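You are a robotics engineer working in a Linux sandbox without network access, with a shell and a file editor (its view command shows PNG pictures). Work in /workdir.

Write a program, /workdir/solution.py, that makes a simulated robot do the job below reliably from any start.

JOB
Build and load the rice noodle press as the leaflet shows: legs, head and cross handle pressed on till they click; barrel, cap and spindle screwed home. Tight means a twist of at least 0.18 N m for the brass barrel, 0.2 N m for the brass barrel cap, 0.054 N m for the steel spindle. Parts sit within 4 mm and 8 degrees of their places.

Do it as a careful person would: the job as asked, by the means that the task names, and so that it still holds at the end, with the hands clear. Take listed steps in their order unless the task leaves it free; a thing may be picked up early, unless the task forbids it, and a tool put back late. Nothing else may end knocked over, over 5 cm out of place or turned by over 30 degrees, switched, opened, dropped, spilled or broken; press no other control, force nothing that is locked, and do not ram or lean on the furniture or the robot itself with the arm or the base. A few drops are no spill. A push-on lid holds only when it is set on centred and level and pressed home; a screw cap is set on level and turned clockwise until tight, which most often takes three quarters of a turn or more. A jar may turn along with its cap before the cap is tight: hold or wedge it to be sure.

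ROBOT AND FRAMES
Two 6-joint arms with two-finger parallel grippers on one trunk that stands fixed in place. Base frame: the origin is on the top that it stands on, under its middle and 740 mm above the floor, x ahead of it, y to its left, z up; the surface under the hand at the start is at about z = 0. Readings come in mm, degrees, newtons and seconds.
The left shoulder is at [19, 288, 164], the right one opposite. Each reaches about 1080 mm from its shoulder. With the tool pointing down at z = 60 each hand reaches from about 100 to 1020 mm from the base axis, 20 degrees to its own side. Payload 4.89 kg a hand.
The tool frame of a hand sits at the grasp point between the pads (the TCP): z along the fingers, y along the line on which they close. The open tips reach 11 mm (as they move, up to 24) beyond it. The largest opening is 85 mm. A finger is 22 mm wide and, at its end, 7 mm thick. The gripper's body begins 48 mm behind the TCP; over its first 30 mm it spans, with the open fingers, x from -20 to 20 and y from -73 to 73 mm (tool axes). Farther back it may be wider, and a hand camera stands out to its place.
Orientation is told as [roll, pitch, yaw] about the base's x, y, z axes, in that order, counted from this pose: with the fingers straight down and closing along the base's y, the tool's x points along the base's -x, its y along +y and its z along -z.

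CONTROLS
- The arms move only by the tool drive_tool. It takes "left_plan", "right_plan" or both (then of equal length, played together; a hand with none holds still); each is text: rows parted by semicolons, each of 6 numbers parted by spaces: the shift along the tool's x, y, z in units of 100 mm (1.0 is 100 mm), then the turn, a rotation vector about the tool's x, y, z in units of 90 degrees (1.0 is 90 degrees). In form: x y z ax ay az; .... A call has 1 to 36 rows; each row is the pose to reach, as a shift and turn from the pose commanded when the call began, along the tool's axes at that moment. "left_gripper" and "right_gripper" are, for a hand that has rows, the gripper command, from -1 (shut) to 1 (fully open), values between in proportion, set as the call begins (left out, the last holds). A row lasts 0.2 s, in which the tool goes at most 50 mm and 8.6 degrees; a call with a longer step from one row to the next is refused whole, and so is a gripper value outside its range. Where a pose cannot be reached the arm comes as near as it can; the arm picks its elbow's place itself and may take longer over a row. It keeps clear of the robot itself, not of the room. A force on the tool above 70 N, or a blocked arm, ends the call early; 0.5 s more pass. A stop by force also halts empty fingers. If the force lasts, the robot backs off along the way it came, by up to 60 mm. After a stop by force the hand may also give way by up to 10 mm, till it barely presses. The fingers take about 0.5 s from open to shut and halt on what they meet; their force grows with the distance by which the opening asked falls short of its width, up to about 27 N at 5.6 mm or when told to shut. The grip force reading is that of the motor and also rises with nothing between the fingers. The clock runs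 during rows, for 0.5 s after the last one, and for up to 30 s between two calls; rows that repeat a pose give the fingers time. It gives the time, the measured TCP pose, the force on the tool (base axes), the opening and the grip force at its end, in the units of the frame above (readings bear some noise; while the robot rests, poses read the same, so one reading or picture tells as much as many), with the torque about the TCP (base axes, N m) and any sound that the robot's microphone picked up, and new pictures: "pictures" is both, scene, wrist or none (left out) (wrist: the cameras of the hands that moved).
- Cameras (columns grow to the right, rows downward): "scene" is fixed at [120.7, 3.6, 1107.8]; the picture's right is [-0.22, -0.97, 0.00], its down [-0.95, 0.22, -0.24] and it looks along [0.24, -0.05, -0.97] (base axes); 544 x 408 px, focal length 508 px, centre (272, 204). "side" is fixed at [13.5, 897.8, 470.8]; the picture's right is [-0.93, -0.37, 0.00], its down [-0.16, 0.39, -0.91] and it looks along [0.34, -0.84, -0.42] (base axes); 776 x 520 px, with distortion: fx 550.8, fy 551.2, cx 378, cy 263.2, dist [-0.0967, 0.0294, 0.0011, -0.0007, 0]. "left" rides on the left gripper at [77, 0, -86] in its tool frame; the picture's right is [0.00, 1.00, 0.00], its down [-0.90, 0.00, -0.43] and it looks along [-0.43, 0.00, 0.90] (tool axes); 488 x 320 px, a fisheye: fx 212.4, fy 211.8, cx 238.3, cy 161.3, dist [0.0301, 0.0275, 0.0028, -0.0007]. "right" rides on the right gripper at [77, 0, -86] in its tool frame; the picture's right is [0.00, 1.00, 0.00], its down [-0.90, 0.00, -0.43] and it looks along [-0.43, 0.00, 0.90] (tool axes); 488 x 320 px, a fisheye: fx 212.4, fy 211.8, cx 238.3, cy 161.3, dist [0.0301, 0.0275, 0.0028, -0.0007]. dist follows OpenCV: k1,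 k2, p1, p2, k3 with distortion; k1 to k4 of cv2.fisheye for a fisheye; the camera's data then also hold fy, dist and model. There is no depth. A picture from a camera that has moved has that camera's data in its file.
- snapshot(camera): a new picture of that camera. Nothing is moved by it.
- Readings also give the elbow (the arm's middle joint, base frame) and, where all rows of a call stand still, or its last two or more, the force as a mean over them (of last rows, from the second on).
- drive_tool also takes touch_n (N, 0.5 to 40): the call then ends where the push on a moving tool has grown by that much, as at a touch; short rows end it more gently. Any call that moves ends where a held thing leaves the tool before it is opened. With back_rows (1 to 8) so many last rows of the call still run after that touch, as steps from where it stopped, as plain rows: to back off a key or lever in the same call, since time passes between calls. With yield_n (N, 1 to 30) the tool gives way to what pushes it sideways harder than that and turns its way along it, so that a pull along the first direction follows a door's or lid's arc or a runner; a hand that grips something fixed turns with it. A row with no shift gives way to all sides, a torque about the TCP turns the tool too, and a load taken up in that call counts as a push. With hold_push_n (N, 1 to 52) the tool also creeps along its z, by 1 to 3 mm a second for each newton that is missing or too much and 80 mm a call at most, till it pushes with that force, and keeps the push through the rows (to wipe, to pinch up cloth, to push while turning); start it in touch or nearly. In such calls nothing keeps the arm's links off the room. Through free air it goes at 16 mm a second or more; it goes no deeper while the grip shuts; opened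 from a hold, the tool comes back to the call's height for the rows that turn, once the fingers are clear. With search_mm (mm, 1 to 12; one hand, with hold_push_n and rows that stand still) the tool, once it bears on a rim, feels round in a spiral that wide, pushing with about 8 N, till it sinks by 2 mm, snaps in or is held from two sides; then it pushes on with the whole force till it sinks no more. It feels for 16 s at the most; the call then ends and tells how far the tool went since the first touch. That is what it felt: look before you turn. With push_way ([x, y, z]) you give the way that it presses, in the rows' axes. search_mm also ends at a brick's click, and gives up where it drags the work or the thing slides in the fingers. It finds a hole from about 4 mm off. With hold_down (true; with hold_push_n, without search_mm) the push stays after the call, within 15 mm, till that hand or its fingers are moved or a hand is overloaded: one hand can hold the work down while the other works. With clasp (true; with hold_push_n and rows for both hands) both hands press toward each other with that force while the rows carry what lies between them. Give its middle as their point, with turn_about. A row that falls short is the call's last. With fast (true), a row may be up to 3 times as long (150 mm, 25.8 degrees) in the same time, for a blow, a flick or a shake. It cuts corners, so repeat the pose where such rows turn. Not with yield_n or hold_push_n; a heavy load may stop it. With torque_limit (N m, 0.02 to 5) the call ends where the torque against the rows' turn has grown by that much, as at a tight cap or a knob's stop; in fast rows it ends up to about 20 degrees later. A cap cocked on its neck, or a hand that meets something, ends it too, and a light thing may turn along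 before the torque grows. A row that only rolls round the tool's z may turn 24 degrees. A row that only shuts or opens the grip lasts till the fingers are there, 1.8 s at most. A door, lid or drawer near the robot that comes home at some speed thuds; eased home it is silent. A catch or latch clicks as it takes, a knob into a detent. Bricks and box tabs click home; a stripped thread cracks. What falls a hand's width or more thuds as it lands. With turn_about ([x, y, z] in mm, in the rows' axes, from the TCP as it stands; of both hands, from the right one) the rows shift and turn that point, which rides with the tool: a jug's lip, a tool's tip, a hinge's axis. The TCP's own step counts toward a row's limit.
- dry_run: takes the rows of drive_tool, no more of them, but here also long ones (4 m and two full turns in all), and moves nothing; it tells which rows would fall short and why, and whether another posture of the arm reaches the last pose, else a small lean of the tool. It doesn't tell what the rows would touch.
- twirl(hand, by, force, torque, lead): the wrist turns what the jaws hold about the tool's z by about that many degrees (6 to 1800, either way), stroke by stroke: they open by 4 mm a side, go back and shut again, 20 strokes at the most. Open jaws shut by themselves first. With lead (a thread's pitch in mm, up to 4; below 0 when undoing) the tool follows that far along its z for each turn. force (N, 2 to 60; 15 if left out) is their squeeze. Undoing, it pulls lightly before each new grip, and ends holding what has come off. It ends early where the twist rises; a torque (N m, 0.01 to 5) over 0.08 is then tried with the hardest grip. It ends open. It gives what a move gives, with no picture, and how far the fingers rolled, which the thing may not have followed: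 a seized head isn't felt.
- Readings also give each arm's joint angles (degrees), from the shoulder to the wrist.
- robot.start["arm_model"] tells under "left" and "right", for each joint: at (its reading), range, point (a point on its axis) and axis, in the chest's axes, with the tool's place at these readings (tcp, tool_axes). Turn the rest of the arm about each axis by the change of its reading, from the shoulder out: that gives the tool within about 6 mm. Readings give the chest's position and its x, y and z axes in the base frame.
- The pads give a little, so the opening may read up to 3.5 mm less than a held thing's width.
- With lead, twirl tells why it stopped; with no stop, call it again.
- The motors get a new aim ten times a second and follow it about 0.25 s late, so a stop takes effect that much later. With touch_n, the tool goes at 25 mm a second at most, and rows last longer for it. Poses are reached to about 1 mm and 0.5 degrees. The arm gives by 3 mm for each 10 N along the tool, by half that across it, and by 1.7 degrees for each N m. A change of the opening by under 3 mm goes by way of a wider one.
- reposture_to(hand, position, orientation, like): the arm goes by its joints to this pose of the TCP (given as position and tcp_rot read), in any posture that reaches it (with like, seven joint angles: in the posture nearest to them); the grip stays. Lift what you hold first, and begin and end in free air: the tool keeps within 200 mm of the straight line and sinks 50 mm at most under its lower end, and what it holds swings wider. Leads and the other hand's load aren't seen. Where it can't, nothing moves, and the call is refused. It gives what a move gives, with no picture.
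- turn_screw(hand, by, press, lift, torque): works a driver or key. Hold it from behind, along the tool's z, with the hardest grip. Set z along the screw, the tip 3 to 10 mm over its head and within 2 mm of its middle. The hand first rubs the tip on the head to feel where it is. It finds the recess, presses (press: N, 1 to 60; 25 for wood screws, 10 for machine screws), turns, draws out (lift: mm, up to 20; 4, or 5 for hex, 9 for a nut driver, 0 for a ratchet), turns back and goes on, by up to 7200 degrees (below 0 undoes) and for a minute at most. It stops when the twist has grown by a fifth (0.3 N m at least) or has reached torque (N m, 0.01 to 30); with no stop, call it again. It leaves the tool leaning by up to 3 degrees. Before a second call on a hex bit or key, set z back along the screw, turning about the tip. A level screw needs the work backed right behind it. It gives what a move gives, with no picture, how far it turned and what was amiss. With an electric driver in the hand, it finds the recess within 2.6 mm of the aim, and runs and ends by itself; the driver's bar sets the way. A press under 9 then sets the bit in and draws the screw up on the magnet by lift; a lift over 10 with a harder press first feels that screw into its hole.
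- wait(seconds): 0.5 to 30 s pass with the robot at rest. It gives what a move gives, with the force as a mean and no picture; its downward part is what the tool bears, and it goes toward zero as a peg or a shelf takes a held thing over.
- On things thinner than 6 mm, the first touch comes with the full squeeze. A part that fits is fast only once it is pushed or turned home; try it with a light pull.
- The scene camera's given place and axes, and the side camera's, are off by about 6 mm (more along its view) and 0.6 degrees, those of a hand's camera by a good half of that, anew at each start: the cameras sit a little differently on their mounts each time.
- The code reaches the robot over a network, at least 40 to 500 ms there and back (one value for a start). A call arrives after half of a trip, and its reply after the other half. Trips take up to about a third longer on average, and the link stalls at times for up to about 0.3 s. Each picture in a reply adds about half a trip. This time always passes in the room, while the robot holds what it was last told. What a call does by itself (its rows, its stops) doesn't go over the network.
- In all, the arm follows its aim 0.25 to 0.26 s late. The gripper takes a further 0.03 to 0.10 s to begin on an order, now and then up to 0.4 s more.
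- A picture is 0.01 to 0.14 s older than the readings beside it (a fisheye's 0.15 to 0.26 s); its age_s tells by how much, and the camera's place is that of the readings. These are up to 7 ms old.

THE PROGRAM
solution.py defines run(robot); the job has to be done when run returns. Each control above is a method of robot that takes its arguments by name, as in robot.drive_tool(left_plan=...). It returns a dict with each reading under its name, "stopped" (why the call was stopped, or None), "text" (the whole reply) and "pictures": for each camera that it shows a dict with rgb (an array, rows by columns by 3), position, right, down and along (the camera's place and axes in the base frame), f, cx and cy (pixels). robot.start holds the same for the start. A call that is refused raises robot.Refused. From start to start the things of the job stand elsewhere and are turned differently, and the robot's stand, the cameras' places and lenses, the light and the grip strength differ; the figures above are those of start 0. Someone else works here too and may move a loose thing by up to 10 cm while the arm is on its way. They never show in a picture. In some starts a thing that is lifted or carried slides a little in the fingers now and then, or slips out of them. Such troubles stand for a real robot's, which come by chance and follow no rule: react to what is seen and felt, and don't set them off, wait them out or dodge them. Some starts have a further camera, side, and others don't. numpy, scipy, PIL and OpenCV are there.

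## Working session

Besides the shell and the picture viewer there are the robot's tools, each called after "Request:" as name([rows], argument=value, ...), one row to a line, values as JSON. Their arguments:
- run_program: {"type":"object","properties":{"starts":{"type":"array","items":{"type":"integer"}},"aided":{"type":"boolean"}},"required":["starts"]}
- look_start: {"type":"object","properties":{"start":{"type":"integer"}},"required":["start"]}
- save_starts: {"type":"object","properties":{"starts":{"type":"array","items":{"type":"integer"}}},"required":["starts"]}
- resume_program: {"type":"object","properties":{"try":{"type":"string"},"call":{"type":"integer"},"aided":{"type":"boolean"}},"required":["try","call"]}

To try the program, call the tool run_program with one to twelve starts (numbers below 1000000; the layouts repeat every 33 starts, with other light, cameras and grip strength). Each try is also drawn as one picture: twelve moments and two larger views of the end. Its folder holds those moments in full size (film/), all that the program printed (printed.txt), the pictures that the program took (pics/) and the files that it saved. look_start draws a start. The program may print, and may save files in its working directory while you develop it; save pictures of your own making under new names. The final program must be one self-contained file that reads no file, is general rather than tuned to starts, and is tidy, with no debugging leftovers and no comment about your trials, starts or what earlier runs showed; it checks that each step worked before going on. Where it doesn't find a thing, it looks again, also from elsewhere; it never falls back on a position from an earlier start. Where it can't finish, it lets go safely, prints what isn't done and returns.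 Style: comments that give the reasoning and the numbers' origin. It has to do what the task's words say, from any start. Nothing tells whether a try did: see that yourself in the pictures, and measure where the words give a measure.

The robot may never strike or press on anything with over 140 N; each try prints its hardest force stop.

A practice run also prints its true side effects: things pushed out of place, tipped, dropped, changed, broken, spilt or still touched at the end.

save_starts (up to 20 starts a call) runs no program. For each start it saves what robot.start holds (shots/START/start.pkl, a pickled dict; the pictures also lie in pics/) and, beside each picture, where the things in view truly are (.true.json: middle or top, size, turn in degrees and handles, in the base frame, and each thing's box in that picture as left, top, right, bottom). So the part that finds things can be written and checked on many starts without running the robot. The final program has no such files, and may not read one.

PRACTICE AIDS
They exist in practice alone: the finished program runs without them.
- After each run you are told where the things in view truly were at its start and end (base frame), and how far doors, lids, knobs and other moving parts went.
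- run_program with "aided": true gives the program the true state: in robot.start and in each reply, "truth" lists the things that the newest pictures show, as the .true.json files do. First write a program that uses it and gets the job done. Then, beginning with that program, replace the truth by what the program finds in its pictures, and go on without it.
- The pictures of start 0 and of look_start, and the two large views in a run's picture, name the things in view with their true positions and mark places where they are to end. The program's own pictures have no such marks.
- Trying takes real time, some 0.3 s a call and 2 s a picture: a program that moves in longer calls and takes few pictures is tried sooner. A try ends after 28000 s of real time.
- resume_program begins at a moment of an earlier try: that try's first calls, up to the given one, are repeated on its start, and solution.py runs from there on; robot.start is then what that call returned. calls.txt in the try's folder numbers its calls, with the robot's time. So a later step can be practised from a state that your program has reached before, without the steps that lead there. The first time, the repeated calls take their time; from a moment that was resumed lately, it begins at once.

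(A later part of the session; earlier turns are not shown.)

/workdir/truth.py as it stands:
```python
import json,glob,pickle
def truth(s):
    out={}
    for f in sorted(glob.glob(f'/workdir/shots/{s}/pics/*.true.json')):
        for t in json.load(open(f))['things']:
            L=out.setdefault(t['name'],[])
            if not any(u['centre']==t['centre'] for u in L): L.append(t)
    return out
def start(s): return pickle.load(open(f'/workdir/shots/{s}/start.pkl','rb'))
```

```bash
cd /workdir; python3 -c "
from truth import *
import numpy as np
T=[truth(s) for s in range(40)]
for n in ['pierced brass disc','cross handle','noodle press leaflet','press barrel board','press frame board']:
    print(n)
    for s in range(35):
        for t in T[s].get(n,[]): print('  ',s,*[int(v) for v in t['centre']],'|',*[int(v) for v in t['size']],'|',int(t['yaw']),t['tilt'],int(t['foot_top_z'][0]), end=';')
    print()
for s in range(40):
    S=start(s); p=S['pictures']['scene']
    print(s,S['left_position'],S['right_position'],p['position'],p['f'],p['rgb'].shape[:2],'side' in S['pictures'],S['chest position'],S['pictures']['left']['f'],S['pictures']['left']['rgb'].shape[:2], len(T[s].get('steel leg',[])))
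"
```

```text
pierced brass disc
   0 238 -150 23 | 50 50 6 | -90 0 20;   1 238 -300 23 | 50 50 6 | -90 0 20;   2 241 -160 23 | 50 50 6 | -88 0 20;   3 189 -96 23 | 50 50 6 | -95 0 20;   4 238 -150 23 | 50 50 6 | -90 0 20;   5 237 -189 23 | 50 50 6 | -81 0 20;   6 252 -174 23 | 50 50 6 | -86 0 20;   7 193 -171 23 | 50 50 6 | -83 0 20;   8 212 -169 23 | 50 50 6 | -86 0 20;   9 240 -138 23 | 50 50 6 | -90 0 20;   10 238 -150 23 | 50 50 6 | -90 0 20;   11 238 -300 23 | 50 50 6 | -90 0 20;   12 252 -237 23 | 50 50 6 | -89 0 20;   13 188 -100 23 | 50 50 6 | -90 0 20;   14 238 -150 23 | 50 50 6 | -90 0 20;   15 238 -250 23 | 50 50 6 | -90 0 20;   16 249 -211 23 | 50 50 6 | -89 0 20;   17 214 -179 23 | 50 50 6 | -83 0 20;   18 238 -150 23 | 50 50 6 | -90 0 20;   19 199 -92 23 | 50 50 6 | -91 0 20;   20 256 -147 23 | 50 50 6 | -92 0 20;   21 234 -177 23 | 50 50 6 | -90 0 20;   22 234 -264 23 | 50 50 6 | -82 0 20;   23 247 -161 23 | 50 50 6 | -85 0 20;   24 238 -150 23 | 50 50 6 | -90 0 20;   25 188 -150 23 | 50 50 6 | -90 0 20;   26 242 -128 23 | 50 50 6 | -90 0 20;   27 238 -150 23 | 50 50 6 | -90 0 20;   28 188 -150 23 | 50 50 6 | -90 0 20;   29 238 -250 23 | 50 50 6 | -90 0 20;   30 239 -152 23 | 50 50 6 | -89 0 20;   31 186 -125 23 | 50 50 6 | -84 0 20;   32 238 -150 23 | 50 50 6 | -90 0 20;   33 238 -150 23 | 50 50 6 | -90 0 20;   34 238 -300 23 | 50 50 6 | -90 0 20;
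cross handle
   0 323 -295 27 | 110 22 16 | -90 0 19;   1 323 -445 27 | 110 22 16 | -90 0 19;   2 332 -301 27 | 110 22 16 | -88 0 19;   3 261 -248 27 | 110 22 16 | -95 0 19;   4 323 -295 27 | 110 22 16 | -90 0 19;   5 344 -318 27 | 110 22 16 | -81 0 19;   6 346 -313 27 | 110 22 16 | -86 0 19;   7 295 -304 27 | 110 22 16 | -83 0 19;   8 307 -307 27 | 110 22 16 | -86 0 19;   9 324 -283 27 | 110 22 16 | -90 0 19;   10 323 -295 27 | 110 22 16 | -90 0 19;   11 323 -445 27 | 110 22 16 | -90 0 19;   12 339 -381 27 | 110 22 16 | -89 0 19;   13 273 -245 27 | 110 22 16 | -90 0 19;   14 323 -295 27 | 110 22 16 | -90 0 19;   15 323 -395 27 | 110 22 16 | -90 0 19;   16 337 -355 27 | 110 22 16 | -89 0 19;   17 316 -313 27 | 110 22 16 | -83 0 19;   18 323 -295 27 | 110 22 16 | -90 0 19;   19 282 -238 27 | 110 22 16 | -91 0 19;   20 335 -295 27 | 110 22 16 | -92 0 19;   21 319 -322 27 | 110 22 16 | -90 0 19;   22 338 -396 27 | 110 22 16 | -82 0 19;   23 344 -299 27 | 110 22 16 | -85 0 19;   24 323 -295 27 | 110 22 16 | -90 0 19;   25 273 -295 27 | 110 22 16 | -90 0 19;   26 327 -273 27 | 110 22 16 | -90 0 19;   27 323 -295 27 | 110 22 16 | -90 0 19;   28 273 -295 27 | 110 22 16 | -90 0 19;   29 323 -395 27 | 110 22 16 | -90 0 19;   30 327 -296 27 | 110 22 16 | -89 0 19;   31 285 -261 27 | 110 22 16 | -84 0 19;   32 323 -295 27 | 110 22 16 | -90 0 19;   33 323 -295 27 | 110 22 16 | -90 0 19;   34 323 -445 27 | 110 22 16 | -90 0 19;
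noodle press leaflet
   0 601 89 133 | 420 193 265 | -92 0 0;   1 614 -111 133 | 420 193 265 | -92 0 0;   2 637 38 133 | 420 193 265 | -84 0 0;   3 569 51 133 | 420 193 265 | -89 0 0;   4 604 140 133 | 420 193 265 | -97 0 0;   5 648 19 133 | 420 193 265 | -88 0 0;   6 636 89 133 | 420 193 265 | -91 0 0;   7 569 27 133 | 420 193 265 | -88 0 0;   8 612 60 133 | 420 193 265 | -87 0 0;   9 646 -1 133 | 420 193 265 | -87 0 0;   10 645 44 133 | 420 193 265 | -86 0 0;   11 611 -121 133 | 420 193 265 | -90 0 0;   12 621 -29 133 | 420 193 265 | -99 0 0;   13 594 137 133 | 420 193 265 | -92 0 0;   14 622 -40 133 | 420 193 265 | -86 0 0;   15 644 -159 133 | 420 193 265 | -87 0 0;   16 602 -15 133 | 420 193 265 | -90 0 0;   17 632 -5 133 | 420 193 265 | -88 0 0;   18 650 24 133 | 420 193 265 | -92 0 0;   19 558 147 133 | 420 193 265 | -88 0 0;   20 620 61 133 | 420 193 265 | -88 0 0;   21 646 31 133 | 420 193 265 | -88 0 0;   22 630 -96 133 | 420 193 265 | -85 0 0;   23 584 143 133 | 420 193 265 | -90 0 0;   24 636 -90 133 | 420 193 265 | -92 0 0;   25 590 -61 133 | 420 193 265 | -90 0 0;   26 615 81 133 | 420 193 265 | -87 0 0;   27 608 82 133 | 420 193 265 | -88 0 0;   28 577 -61 133 | 420 193 265 | -91 0 0;   29 635 -41 133 | 420 193 265 | -96 0 0;   30 625 62 133 | 420 193 265 | -95 0 0;   31 597 2 133 | 420 193 265 | -95 0 0;   32 623 71 133 | 420 193 265 | -89 0 0;   33 601 89 133 | 420 193 265 | -92 0 0;   34 614 -111 133 | 420 193 265 | -92 0 0;
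press barrel board
   0 328 -240 17 | 260 260 34 | -90 0 0;   1 328 -390 17 | 260 260 34 | -90 0 0;   2 335 -246 17 | 260 260 34 | -88 0 0;   3 271 -193 17 | 260 260 34 | -95 0 0;   4 328 -240 17 | 260 260 34 | -90 0 0;   5 340 -263 17 | 260 260 34 | -81 0 0;   6 348 -258 17 | 260 260 34 | -86 0 0;   7 293 -249 17 | 260 260 34 | -83 0 0;   8 308 -252 17 | 260 260 34 | -86 0 0;   9 330 -228 17 | 260 260 34 | -90 0 0;   10 328 -240 17 | 260 260 34 | -90 0 0;   11 328 -390 17 | 260 260 34 | -90 0 0;   12 343 -326 17 | 260 260 34 | -89 0 0;   13 278 -190 17 | 260 260 34 | -90 0 0;   15 328 -340 17 | 260 260 34 | -90 0 0;   16 341 -300 17 | 260 260 34 | -89 0 0;   17 315 -258 17 | 260 260 34 | -83 0 0;   18 328 -240 17 | 260 260 34 | -90 0 0;   19 288 -183 17 | 260 260 34 | -91 0 0;   20 342 -240 17 | 260 260 34 | -92 0 0;   21 324 -267 17 | 260 260 34 | -90 0 0;   22 335 -341 17 | 260 260 34 | -82 0 0;   23 345 -244 17 | 260 260 34 | -85 0 0;   24 328 -240 17 | 260 260 34 | -90 0 0;   25 278 -240 17 | 260 260 34 | -90 0 0;   26 332 -218 17 | 260 260 34 | -90 0 0;   27 328 -240 17 | 260 260 34 | -90 0 0;   28 278 -240 17 | 260 260 34 | -90 0 0;   29 328 -340 17 | 260 260 34 | -90 0 0;   30 331 -240 17 | 260 260 34 | -89 0 0;   31 284 -206 17 | 260 260 34 | -84 0 0;   32 328 -240 17 | 260 260 34 | -90 0 0;   33 328 -240 17 | 260 260 34 | -90 0 0;   34 328 -390 17 | 260 260 34 | -90 0 0;
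press frame board
   0 323 282 12 | 300 260 24 | -89 0 0;   1 336 166 12 | 300 260 24 | -91 0 0;   2 339 314 12 | 300 260 24 | -88 0 0;   4 328 310 12 | 300 260 24 | -90 0 0;   6 339 304 12 | 300 260 24 | -88 0 0;   8 317 289 12 | 300 260 24 | -90 0 0;   9 358 318 12 | 300 260 24 | -87 0 0;   10 328 311 12 | 300 260 24 | -93 0 0;   11 331 165 12 | 300 260 24 | -84 0 0;   12 335 228 12 | 300 260 24 | -95 0 0;   13 272 361 12 | 300 260 24 | -89 0 0;   14 328 310 12 | 300 260 24 | -90 0 0;   15 313 202 12 | 300 260 24 | -87 0 0;   17 354 322 12 | 300 260 24 | -93 0 0;   18 357 322 12 | 300 260 24 | -89 0 0;   19 285 381 12 | 300 260 24 | -91 0 0;   20 340 338 12 | 300 260 24 | -99 0 0;   21 344 319 12 | 300 260 24 | -86 0 0;   22 326 237 12 | 300 260 24 | -97 0 0;   23 334 325 12 | 300 260 24 | -91 0 0;   24 329 330 12 | 300 260 24 | -91 0 0;   25 281 308 12 | 300 260 24 | -89 0 0;   26 325 296 12 | 300 260 24 | -88 0 0;   27 309 311 12 | 300 260 24 | -85 0 0;   30 334 305 12 | 300 260 24 | -94 0 0;   31 302 353 12 | 300 260 24 | -94 0 0;   32 336 308 12 | 300 260 24 | -92 0 0;   33 323 282 12 | 300 260 24 | -89 0 0;   34 336 166 12 | 300 260 24 | -91 0 0;
0 [546.1, 128.1, 326.4] [527.7, -373.2, 340.0] [ 120.7    3.6 1107.8] 508.2 (408, 544) True [0.0, -0.0, 164.1] 212.4 (320, 488) 3
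1 [387.2, -32.2, 331.6] [385.3, -462.5, 297.0] [ -11.6 -207.2 1057.2] 560.5 (408, 544) True [0.2, 0.1, 164.1] 212.4 (320, 488) 3
2 [552.7, 95.9, 273.8] [436.3, -352.3, 339.0] [  49.2 -151.7 1143. ] 543.3 (408, 544) True [-0.1, 0.0, 164.0] 212.4 (320, 488) 3
3 [549.4, 112.4, 245.9] [455.5, -327.4, 308.0] [ -20.8  -93.3 1053.5] 502.4 (408, 544) True [0.1, 0.0, 164.0] 212.4 (320, 488) 3
4 [553.0, 93.7, 293.0] [461.1, -319.3, 296.4] [  10.  -212.1 1063.2] 494.5 (408, 544) True [0.2, 0.0, 164.0] 212.4 (320, 488) 3
5 [640.4, 95.8, 288.3] [480.1, -379.9, 266.3] [  56.1 -142.4 1171. ] 560.5 (408, 544) True [-0.1, 0.0, 164.2] 212.4 (320, 488) 3
6 [544.9, 133.4, 279.6] [432.4, -357.7, 265.1] [ -37.5 -116.3 1074.1] 530.2 (408, 544) True [-0.1, -0.1, 164.0] 212.4 (320, 488) 3
7 [640.4, 95.1, 279.9] [653.4, -282.0, 271.9] [-95.   11.9 839.2] 275.0 (408, 544) True [0.0, 0.1, 164.1] 212.4 (320, 488) 3
8 [474.5, -13.2, 300.5] [427.1, -363.2, 312.7] [ -12.6 -102.4 1084. ] 534.7 (408, 544) True [-0.0, -0.0, 164.0] 212.4 (320, 488) 3
9 [546.7, 125.8, 251.9] [518.8, -345.9, 311.9] [  76.6 -179.9 1111.6] 367.8 (408, 544) True [-0.2, 0.0, 164.0] 212.4 (320, 488) 3
10 [528.3, 188.4, 256.0] [570.5, -363.5, 327.3] [  60.1   67.1 1105.6] 484.5 (408, 544) True [-0.1, 0.0, 164.0] 212.4 (320, 488) 3
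11 [383.3, -62.4, 319.7] [513.2, -281.9, 272.1] [-97.1  -6.8 836.7] 282.7 (408, 544) True [0.0, -0.2, 163.9] 212.4 (320, 488) 3
12 [473.5, -34.3, 287.3] [373.7, -471.9, 236.4] [ 136.8  -27.8 1062.6] 465.5 (408, 544) True [-0.1, 0.0, 164.0] 212.4 (320, 488) 3
13 [521.3, 207.3, 252.4] [521.2, -207.9, 328.7] [  16.1   69.3 1094.6] 506.6 (408, 544) True [-0.2, 0.0, 163.9] 212.4 (320, 488) 3
14 [547.7, 122.3, 341.5] [674.1, -420.5, 269.5] [   6.2   81.7 1179. ] 438.3 (408, 544) True [0.1, -0.1, 164.0] 212.4 (320, 488) 3
15 [474.6, 11.8, 287.8] [352.6, -436.4, 243.6] [-97.1  -9.5 837. ] 247.9 (408, 544) True [0.0, 0.1, 164.1] 212.4 (320, 488) 3
16 [556.6, 69.9, 334.5] [391.6, -401.4, 312.6] [  14.6   65.3 1121.9] 560.5 (408, 544) True [0.2, 0.1, 164.0] 212.4 (320, 488) 3
17 [548.5, 118.1, 293.3] [560.4, -352.0, 276.5] [-137.9   15.1 1103.3] 534.1 (408, 544) True [-0.1, -0.1, 163.9] 212.4 (320, 488) 3
18 [537.1, 162.7, 333.0] [602.5, -326.8, 279.9] [  96.3   11.5 1152.1] 490.4 (408, 544) True [0.0, 0.1, 163.9] 212.4 (320, 488) 3
19 [648.4, 266.0, 237.3] [484.1, -283.5, 300.0] [-93.1   8.4 840.4] 214.6 (408, 544) True [-0.1, -0.0, 164.0] 212.4 (320, 488) 3
20 [570.0, 170.2, 253.2] [441.7, -345.4, 322.1] [  93.4   -5.2 1100.7] 513.3 (408, 544) True [0.1, 0.0, 163.9] 212.4 (320, 488) 3
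21 [550.5, 107.9, 315.1] [412.0, -380.9, 241.9] [  74.5  -62.5 1133.6] 544.7 (408, 544) True [-0.1, 0.2, 164.1] 212.4 (320, 488) 3
22 [384.7, -55.6, 296.3] [331.6, -452.6, 312.7] [-92.3  -7.6 841.2] 234.5 (408, 544) True [-0.0, -0.1, 164.0] 212.4 (320, 488) 3
23 [548.6, 117.3, 314.6] [546.5, -332.2, 259.2] [   7.   -21.2 1125.9] 449.5 (408, 544) True [-0.0, -0.3, 163.7] 212.4 (320, 488) 3
24 [553.1, 92.2, 308.2] [428.2, -361.8, 338.6] [  93.8    8.1 1137.6] 520.4 (408, 544) True [0.0, 0.0, 163.7] 212.4 (320, 488) 3
25 [559.0, 48.8, 245.5] [513.2, -281.8, 245.1] [ -60.2  -62.7 1116.5] 502.8 (408, 544) True [0.0, 0.0, 164.1] 212.4 (320, 488) 3
26 [523.7, 202.2, 297.2] [489.1, -274.8, 303.1] [ 4.0000e-01 -8.7100e+01  1.1013e+03] 404.8 (408, 544) True [-0.0, 0.2, 164.2] 212.4 (320, 488) 3
27 [532.4, 177.2, 328.3] [465.1, -313.8, 285.5] [ 302.8   16.1 1163.6] 336.4 (408, 544) True [-0.0, 0.2, 164.0] 212.4 (320, 488) 3
28 [559.5, 37.1, 245.2] [529.5, -424.8, 275.0] [2.1360e+02 4.0000e-01 1.1551e+03] 443.6 (408, 544) True [0.1, -0.0, 164.1] 212.4 (320, 488) 3
29 [466.5, -88.5, 324.1] [368.4, -423.3, 298.2] [326.  969.5 360.8] 560.5 (408, 544) True [-0.1, 0.2, 164.1] 212.4 (320, 488) 3
30 [551.1, 106.2, 321.5] [424.0, -367.5, 292.0] [ -40.9   89.4 1100.1] 529.9 (408, 544) True [-0.1, 0.1, 164.0] 212.4 (320, 488) 3
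31 [538.1, 158.7, 294.9] [562.2, -331.5, 284.1] [  40.   143.8 1171.8] 514.9 (408, 544) True [0.2, -0.2, 163.9] 212.4 (320, 488) 3
32 [607.8, 131.7, 295.8] [438.1, -350.6, 265.9] [-96.9   6.6 836.9] 272.4 (408, 544) True [-0.1, -0.0, 164.0] 212.4 (320, 488) 3
33 [550.0, 110.6, 268.7] [408.1, -384.7, 321.8] [  36.7 -146.9 1042.8] 492.2 (408, 544) True [-0.0, -0.1, 164.1] 212.4 (320, 488) 3
34 [552.9, -95.4, 244.0] [412.8, -460.9, 262.6] [  85.9 -150.9 1066.4] 519.7 (408, 544) True [0.0, -0.0, 164.0] 212.4 (320, 488) 3
35 [615.6, 95.9, 288.5] [448.4, -337.2, 304.6] [  48.8 -196.4 1142.7] 505.4 (408, 544) True [0.0, -0.1, 164.1] 212.4 (320, 488) 3
36 [540.0, 152.3, 258.9] [536.4, -297.0, 243.9] [  45.9   -3.6 1087.9] 494.8 (408, 544) True [0.1, 0.1, 163.9] 212.4 (320, 488) 3
37 [555.3, 78.6, 309.8] [530.4, -389.4, 297.0] [   6.2 -103.2 1119.2] 465.5 (408, 544) True [0.0, -0.1, 164.1] 212.4 (320, 488) 3
38 [559.3, 44.3, 286.7] [570.8, -421.1, 291.6] [ 225.2  -72.2 1191.6] 457.1 (408, 544) True [0.1, -0.0, 164.0] 212.4 (320, 488) 3
39 [557.3, 63.8, 289.5] [531.7, -432.7, 291.7] [ -64.1   61.2 1069. ] 560.5 (408, 544) True [0.1, 0.0, 163.9] 212.4 (320, 488) 3
```

```bash
mkdir -p /workdir/dev; cd /workdir; cat > dev/base0.py <<'E'
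import numpy as np, cv2, time, os, pickle
from scipy.spatial.transform import Rotation as Rot
R0=np.diag([-1.,1.,-1.])
def ori(r=0,p=0,y=0): return Rot.from_euler('xyz',[r,p,y],degrees=True).as_matrix()@R0
class Bot:
    def __init__(s,robot):
        s.r=robot; s.last=robot.start
        s.cmd={h:s.pose(h) for h in ('left','right')}
    def pose(s,h):
        return np.array(s.last[h+'_position'],float), ori(*s.last[h+'_tcp_rot'])
    def move(s,h,p,R=None,grip=None,step=45,astep=8,hold=0,**kw):
        p=np.array(p,float)
        while True:
            p0,Rc=s.cmd[h]
            if R is None: R=Rc
            d=Rc.T@(p-p0); w=Rot.from_matrix(Rc.T@R).as_rotvec(degrees=True)
            n=max(1,int(np.ceil(max(np.linalg.norm(d)/step,np.linalg.norm(w)/astep))))
            m=min(n,36-hold)
            rows=[np.r_[d*k/n/100,w*k/n/90] for k in range(1,m+1)]
            rows+= [rows[-1]]*hold
            a={h+'_plan':';'.join(' '.join('%.5f'%v for v in r) for r in rows)}
            if grip is not None: a[h+'_gripper']=grip
            k2=dict(kw)
            if m<n: k2.pop('pictures',None)
            s.last=s.r.drive_tool(**a,**k2)
            s.cmd[h]=(p0+Rc@d*m/n, Rc@Rot.from_rotvec(w*m/n,degrees=True).as_matrix())
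            if s.last['stopped']:
                s.cmd[h]=s.pose(h); print('stopped',s.last['stopped']); break
            if m==n: break
        return s.last
E
cat dev/base0.py > solution.py; cat >> solution.py <<'E'
def run(robot):
    print(os.getcwd(), os.path.exists('/workdir/truth.py'), os.cpu_count())
    b=Bot(robot)
    # camera looks along normal of leaflet
    R=ori(0,-30,0)
    for z,x in ((250,520),(170,470),(100,430)):
        for y in (220,130,40,-40):
            r=b.move('left',[x,y,z],R,pictures='wrist')
            print(r['left_position'],r['left_tcp_rot'],r['clock'])
    print(r['text'])
    print(r.keys())
    b.move('left',[400,200,300],ori(),pictures='both')
E
```

```text
(no output)
```

Request:
run_program(starts=[0])

```text
start 0: the program ran to its end; ended at 24 s after 13 calls; force stops 0; side effects: none; picture: runs/003_start0/film.png
truly, at the start (base frame, mm): noodle press base middle [320.0, 9.0, 11.0], turned -93.0 degrees; noodle dish middle [230.0, 188.0, 21.0], turned -143.0 degrees; pierced brass disc middle [238.0, -150.0, 23.0], turned -90.0 degrees; rice dough roll middle [428.0, -364.0, 29.0], turned -73.0 degrees; wooden piston middle [168.0, -163.0, 13.0], turned 173.0 degrees; steel leg middle [413.0, 332.0, 50.0], turned -89.0 degrees; steel leg middle [414.0, 262.0, 50.0], turned -89.0 degrees; steel leg middle [414.0, 192.0, 50.0], turned -89.0 degrees; three-armed press head middle [270.0, 386.0, 24.0], turned -118.0 degrees; brass barrel middle [422.0, -219.0, 46.0], turned 165.0 degrees; brass barrel cap middle [246.0, -234.0, 23.0], turned -135.0 degrees; steel spindle middle [393.0, -126.0, 44.0], turned 117.0 degrees; cross handle middle [323.0, -295.0, 27.0], turned -90.0 degrees;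 noodle press leaflet middle [601.0, 89.0, 133.0], turned -92.0 degrees; press barrel board middle [328.0, -240.0, 17.0], turned -90.0 degrees; press frame board middle [323.0, 282.0, 12.0], turned -89.0 degrees
truly, at the end (base frame, mm): noodle press base middle [320.0, 9.0, 11.0], turned -93.0 degrees; noodle dish middle [230.0, 188.0, 21.0], turned -143.0 degrees; pierced brass disc middle [238.0, -150.0, 23.0], turned -90.0 degrees; rice dough roll middle [428.0, -364.0, 29.0], turned -73.0 degrees; wooden piston middle [168.0, -163.0, 13.0], turned 173.0 degrees; steel leg middle [413.0, 332.0, 50.0], turned -89.0 degrees; steel leg middle [414.0, 262.0, 50.0], turned -89.0 degrees; steel leg middle [414.0, 192.0, 50.0], turned -89.0 degrees; three-armed press head middle [270.0, 386.0, 24.0], turned -118.0 degrees; brass barrel middle [422.0, -219.0, 46.0], turned 165.0 degrees; brass barrel cap middle [246.0, -234.0, 23.0], turned -135.0 degrees; steel spindle middle [393.0, -126.0, 44.0], turned 117.0 degrees; cross handle middle [323.0, -295.0, 27.0], turned -90.0 degrees; noodle press leaflet middle [601.0, 89.0, 133.0], turned -92.0 degrees; press frame board middle [323.0, 282.0, 12.0], turned -89.0 degrees; press barrel board middle [328.0, -240.0, 17.0], turned -90.0 degrees
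/workdir/runs/003_start0 True 2
[522.1, 219.9, 251.3] [0.0, -30.0, -0.3] 1.5
[519.0, 130.1, 248.3] [0.3, -30.0, -0.3] 2.9
[519.7, 39.9, 251.0] [0.3, -30.0, -0.3] 4.3
[519.4, -37.6, 250.0] [0.1, -30.0, -0.3] 6.3
[473.3, 222.4, 170.7] [0.2, -30.0, -0.3] 9.3
[471.5, 132.7, 169.8] [0.3, -30.0, -0.3] 10.7
[470.1, 42.3, 170.1] [0.3, -30.0, -0.3] 12.2
[468.3, -37.9, 170.2] [0.2, -30.0, -0.3] 14.2
[432.5, 219.0, 97.4] [-0.1, -30.1, -0.3] 16.5
[436.1, 128.3, 95.9] [0.5, -30.0, -0.3] 17.7
[431.7, 39.1, 100.5] [0.4, -30.0, -0.3] 19.1
[430.1, -39.6, 101.6] [0.4, -29.9, -0.3] 20.4
clock: 20.4
left_position: [430.1, -39.6, 101.6]
left_tcp_rot: [0.4, -29.9, -0.3]
left_contact_force: [0.2, -0.5, 0.4]
left_torque: [0.01, -0.02, -0.01]
left_grip_width: 85.0
left_finger_force: 0.1
left_joint angles: [46.8, 20.3, 0.0, 117.0, 158.6, 111.5, 42.5]
left_elbow: [155.6, 306.2, 561.7]
right_position: [527.4, -373.4, 339.6]
right_tcp_rot: [-0.2, -0.1, 0.1]
right_contact_force: [0.7, 1.0, 0.3]
right_torque: [0.01, 0.03, 0.01]
right_grip_width: 85.2
right_finger_force: 0.1
right_joint angles: [-10.8, -5.7, 0.0, 96.5, 90.9, 90.2, -10.9]
right_elbow: [21.0, -402.5, 585.8]
left joints allow a turn about the tool's z of: [210.0, -130.0]
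chest position: [0.0, -0.0, 164.1]
chest axes: [[1.0, 0.0, 0.0], [0.0, 1.0, 0.0], [0.0, 0.0, 1.0]]
dict_keys(['stopped', 'text', 'clock', 'left_position', 'left_tcp_rot', 'left_contact_force', 'left_torque', 'left_grip_width', 'left_finger_force', 'left_joint angles', 'left_elbow', 'right_position', 'right_tcp_rot', 'right_contact_force', 'right_torque', 'right_grip_width', 'right_finger_force', 'right_joint angles', 'right_elbow', "left joints allow a turn about the tool's z of", 'chest position', 'chest axes', 'pictures'])
```

```bash
cd /workdir; ls runs/003_start0 runs/003_start0/pics runs/003_start0/film; cat runs/003_start0/calls.txt | cut -c1-200 | head -5; cat > dev/mont.py <<'E'
import sys
from PIL import Image, ImageDraw
def mont(files,out,cols=3,scale=1.0,crop=None):
    ims=[Image.open(f).convert('RGB') for f in files]
    if crop: ims=[i.crop(crop) for i in ims]
    ims=[i.resize((int(i.width*scale),int(i.height*scale)),Image.BICUBIC) for i in ims]
    w=max(i.width for i in ims); h=max(i.height for i in ims)
    rows=(len(ims)+cols-1)//cols
    W=Image.new('RGB',(w*cols,h*rows))
    for k,i in enumerate(ims):
        W.paste(i,((k%cols)*w,(k//cols)*h))
        ImageDraw.Draw(W).text(((k%cols)*w+3,(k//cols)*h+3),files[k].split('/')[-1],fill=(255,255,0))
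    W.save(out)
if __name__=='__main__':
    mont(sys.argv[4:],sys.argv[1],int(sys.argv[2]),float(sys.argv[3]))
E
python3 dev/mont.py /tmp/m.png 4 1 $(ls runs/003_start0/pics/*left.png | sed -n 2,13p)
```

```text
runs/003_start0:
calls.txt
film
film.png
pics
printed.txt
solution.py

runs/003_start0/film:
00_0s.png
01_0s.png
02_7s.png
03_7s.png
04_12s.png
05_12s.png
06_18s.png
07_18s.png
08_23s.png
09_23s.png
10_24s.png
11_24s.png

runs/003_start0/pics:
000_left.json
000_left.png
000_right.json
000_right.png
000_scene.json
000_scene.png
000_side.json
000_side.png
001_left.json
001_left.png
002_left.json
002_left.png
003_left.json
003_left.png
004_left.json
004_left.png
006_left.json
006_left.png
007_left.json
007_left.png
008_left.json
008_left.png
010_left.json
010_left.png
011_left.json
011_left.png
012_left.json
012_left.png
014_left.json
014_left.png
015_left.json
015_left.png
016_left.json
016_left.png
016_scene.json
016_scene.png
1 1.5 s drive_tool
2 2.9 s drive_tool
3 4.3 s drive_tool
4 6.3 s drive_tool
5 9.3 s drive_tool
```

View /tmp/m.png

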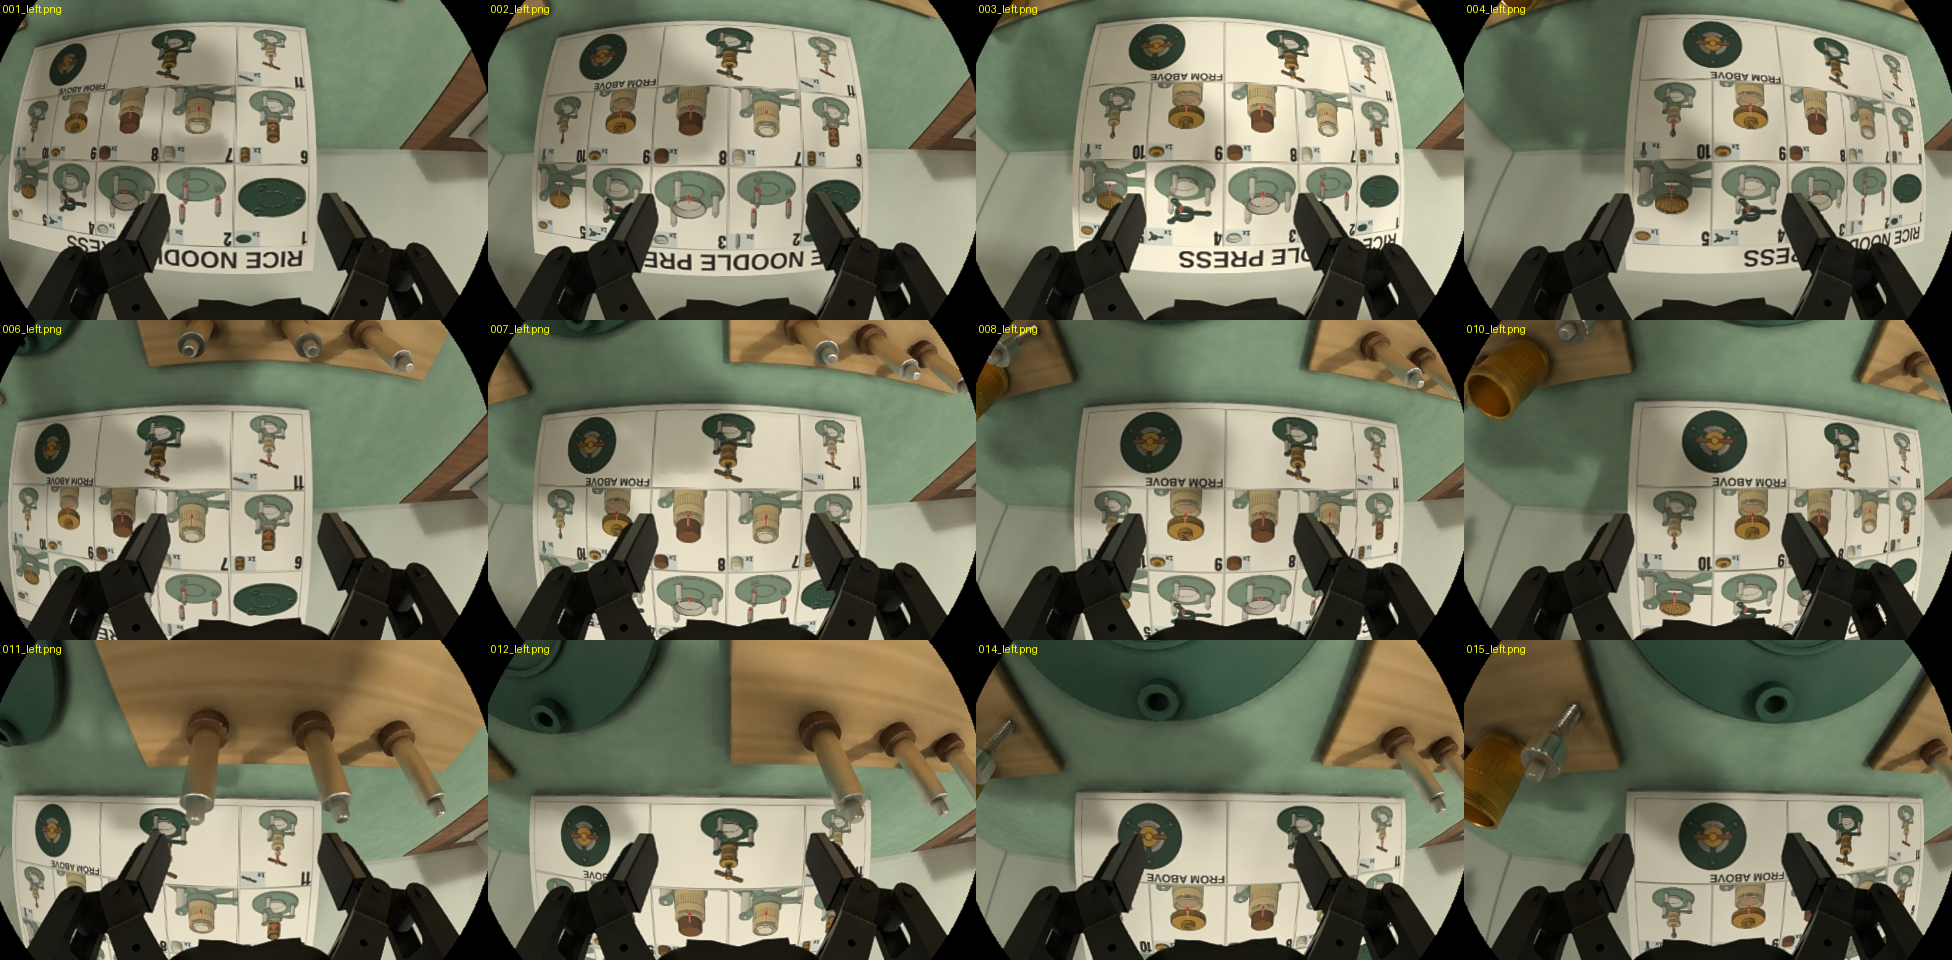

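```bash
cd /workdir; cat dev/base0.py > solution.py; cat >> solution.py <<'E'
def run(robot):
    b=Bot(robot)
    R=ori(0,-45,0)
    b.move('right',[400,-450,340])
    b.move('left',[500,250,300],R)
    for z,ys in ((225,(250,170,90,10,-70)),(150,(-70,10,90,170,250))):
        for y in ys:
            x=505+z*134/265+(y-89)*0.035-35
            r=b.move('left',[x,y,z],R,pictures='wrist',hold=2)
            print(r['left_position'],r['left_tcp_rot'],r['clock'])
    R=ori(0,-20,0)
    b.move('left',[520,250,150],R)
    for y in (240,110,-20):
        z=75
        r=b.move('left',[505+z*134/265+(y-89)*0.035-28,y,z],R,pictures='wrist',hold=2)
    b.move('left',[480,0,200],ori())
E
```

```text
(no output)
```

Request:
run_program(starts=[0])

```text
start 0: the program ran to its end; ended at 28 s after 17 calls; force stops 0; side effects: none; picture: runs/004_start0/film.png
truly, at the start (base frame, mm): noodle press base middle [320.0, 9.0, 11.0], turned -93.0 degrees; noodle dish middle [230.0, 188.0, 21.0], turned -143.0 degrees; pierced brass disc middle [238.0, -150.0, 23.0], turned -90.0 degrees; rice dough roll middle [428.0, -364.0, 29.0], turned -73.0 degrees; wooden piston middle [168.0, -163.0, 13.0], turned 173.0 degrees; steel leg middle [413.0, 332.0, 50.0], turned -89.0 degrees; steel leg middle [414.0, 262.0, 50.0], turned -89.0 degrees; steel leg middle [414.0, 192.0, 50.0], turned -89.0 degrees; three-armed press head middle [270.0, 386.0, 24.0], turned -118.0 degrees; brass barrel middle [422.0, -219.0, 46.0], turned 165.0 degrees; brass barrel cap middle [246.0, -234.0, 23.0], turned -135.0 degrees; steel spindle middle [393.0, -126.0, 44.0], turned 117.0 degrees; cross handle middle [323.0, -295.0, 27.0], turned -90.0 degrees; noodle press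 leaflet middle [601.0, 89.0, 133.0], turned -92.0 degrees; press barrel board middle [328.0, -240.0, 17.0], turned -90.0 degrees; press frame board middle [323.0, 282.0, 12.0], turned -89.0 degrees
truly, at the end (base frame, mm): noodle press base middle [320.0, 9.0, 11.0], turned -93.0 degrees; noodle dish middle [230.0, 188.0, 21.0], turned -143.0 degrees; pierced brass disc middle [238.0, -150.0, 23.0], turned -90.0 degrees; rice dough roll middle [428.0, -364.0, 29.0], turned -73.0 degrees; wooden piston middle [168.0, -163.0, 13.0], turned 173.0 degrees; steel leg middle [413.0, 332.0, 50.0], turned -89.0 degrees; steel leg middle [414.0, 262.0, 50.0], turned -89.0 degrees; steel leg middle [414.0, 192.0, 50.0], turned -89.0 degrees; three-armed press head middle [270.0, 386.0, 24.0], turned -118.0 degrees; brass barrel middle [422.0, -219.0, 46.0], turned 165.0 degrees; brass barrel cap middle [246.0, -234.0, 23.0], turned -135.0 degrees; steel spindle middle [393.0, -126.0, 44.0], turned 117.0 degrees; cross handle middle [323.0, -295.0, 27.0], turned -90.0 degrees; noodle press leaflet middle [601.0, 89.0, 133.0], turned -92.0 degrees; press barrel board middle [328.0, -240.0, 17.0], turned -90.0 degrees; press frame board middle [323.0, 282.0, 12.0], turned -89.0 degrees
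[589.8, 249.8, 225.8] [-0.1, -44.9, -0.2] 5.2
[586.6, 171.0, 224.9] [0.0, -44.9, -0.2] 6.8
[584.6, 90.2, 225.7] [0.0, -44.9, -0.2] 8.4
[581.0, 11.9, 224.7] [-0.1, -44.9, -0.2] 10.1
[576.8, -69.0, 225.6] [0.0, -44.9, -0.2] 11.7
[537.6, -69.1, 150.4] [-0.1, -44.9, -0.1] 13.3
[542.6, 11.5, 151.2] [-0.1, -44.9, -0.2] 15.0
[550.6, 90.4, 148.0] [-0.1, -44.9, -0.2] 16.6
[550.8, 170.0, 149.4] [-0.1, -44.9, -0.1] 18.2
[552.4, 250.1, 150.8] [-0.1, -44.9, -0.1] 19.9
```

```bash
cd /workdir; cat > dev/cam.py <<'E'
import numpy as np, json, cv2
from PIL import Image
def load(f):
    d=json.load(open(f.replace('.png','.json'))); d['rgb']=np.array(Image.open(f).convert('RGB'))
    for k in ('position','right','down','along'): d[k]=np.array(d[k],float)
    return d
def proj(c,P):
    P=np.asarray(P,float)-c['position']
    x,y,z=P@c['right'],P@c['down'],P@c['along']
    m=c.get('model')
    if m=='fisheye':
        r=np.hypot(x,y)+1e-9; t=np.arctan2(r,z); k=c['dist']; t2=t*t
        d=t*(1+t2*(k[0]+t2*(k[1]+t2*(k[2]+t2*k[3]))))
        a,b=x/r*d,y/r*d
    else:
        a,b=x/z,y/z
        if m=='radial':
            k1,k2,p1,p2,k3=c['dist']; r2=a*a+b*b; g=1+r2*(k1+r2*(k2+r2*k3))
            a,b=a*g+2*p1*a*b+p2*(r2+2*a*a), b*g+p1*(r2+2*b*b)+2*p2*a*b
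    return np.stack([c['cx']+c['f']*a,c['cy']+c.get('fy',c['f'])*b],-1)
def sample(c,P):
    uv=proj(c,P).astype(np.float32)
    return cv2.remap(c['rgb'],uv[...,0],uv[...,1],cv2.INTER_CUBIC)
def ray(c,uv):
    uv=np.asarray(uv,float)
    a=(uv[...,0]-c['cx'])/c['f']; b=(uv[...,1]-c['cy'])/c.get('fy',c['f'])
    if c.get('model')=='fisheye':
        d=np.hypot(a,b)+1e-9; t=d.copy(); k=c['dist']
        for _ in range(12):
            t2=t*t; t=d/(1+t2*(k[0]+t2*(k[1]+t2*(k[2]+t2*k[3]))))
        v=np.stack([a/d*np.sin(t),b/d*np.sin(t),np.cos(t)],-1)
    else: v=np.stack([a,b,np.ones_like(a)],-1)
    v=v@np.array([c['right'],c['down'],c['along']])
    return v/np.linalg.norm(v,axis=-1,keepdims=True)
def persp(c,target,fov_mm,n=400,up=(0,0,1)):
    """virtual pinhole view centred on target"""
    t=np.array(target,float); a=t-c['position']; a/=np.linalg.norm(a)
    r=np.cross(a,up); r/=np.linalg.norm(r); d=np.cross(a,r)
    g=(np.arange(n)-n/2+.5)*fov_mm/n
    return sample(c,t+g[None,:,None]*r+g[:,None,None]*d)
E
python3 -c "
import sys; sys.path.insert(0,'dev')
from cam import *
import glob
fs=sorted(glob.glob('runs/004_start0/pics/*left.png'))[1:]
ims=[]
for f in fs:
    c=load(f)
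    a=c['along']; p=c['position']
    ims.append(persp(c,p+a*130-c['down']*12,130,390))
while len(ims)%5: ims.append(ims[0]*0)
Image.fromarray(np.vstack([np.hstack(ims[i:i+5]) for i in range(0,len(ims),5)])).save('/tmp/m.png')
"
```

```text
(no output)
```

View /tmp/m.png

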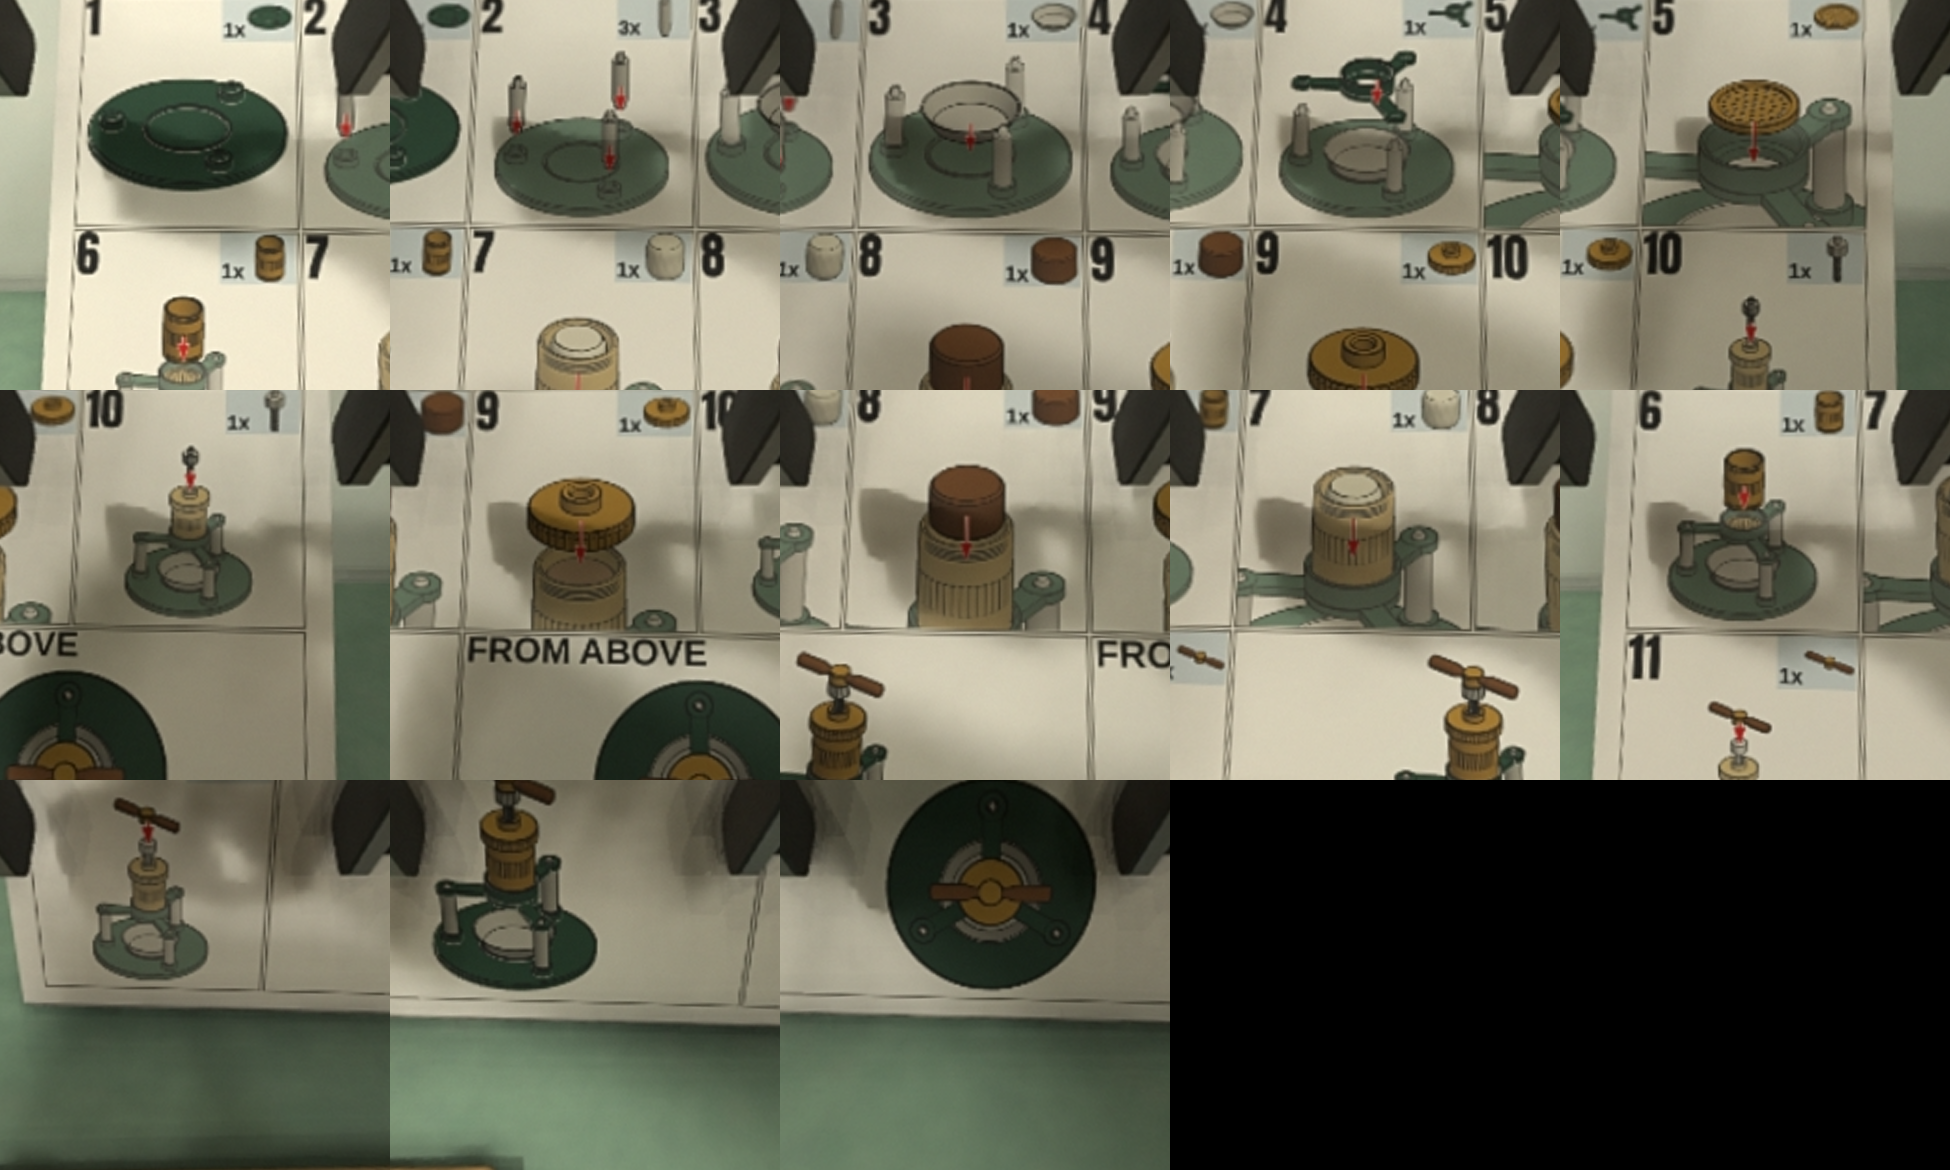

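```bash
cd /workdir; cat dev/base0.py > solution.py; cat >> solution.py <<'E'
CAM=np.array([77,0,-86.])
def view(b,h,target,yaw,pitch,dist):
    R=ori(0,pitch,yaw)
    al=R@np.array([-0.43,0,0.9028]); dn=R@np.array([-0.9028,0,-0.43])
    d=al*np.cos(0.25)-dn*np.sin(0.25)
    p=np.array(target)-d*dist-R@CAM
    p0=b.cmd[h][0]
    b.move(h,[p[0],p[1],max(p[2],p0[2],130)],R)
    r=b.move(h,p,R,pictures='wrist',hold=2)
    print(h,target,p.round(1),r[h+'_position'],r[h+'_tcp_rot'])
    b.move(h,[p[0],p[1],max(p[2],130)],R)
def run(robot):
    b=Bot(robot)
    b.move('right',[400,-450,340])
    b.move('left',[400,250,300])
    for t,d in (([320,9,15],170),([373,-3,15],135),([230,188,20],150),([270,386,25],150),([414,262,50],150)):
        for yaw,pitch in ((0,10),(-70,-25),(20,-35)):
            if t[0]>400 and yaw==20: pitch=-15
            view(b,'left',t,yaw,pitch,d+(0 if pitch>0 else 25))
    b.move('left',[400,350,300],ori())
    for t,d in (([238,-150,23],130),([246,-234,23],135),([168,-163,13],135),([323,-295,27],135),([428,-364,29],140),([422,-219,46],160),([393,-126,44],160)):
        for yaw,pitch in ((0,10),(-20,-35)):
            view(b,'right',t,yaw,pitch,d+(0 if pitch>0 else 25))
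E
```

```text
(no output)
```

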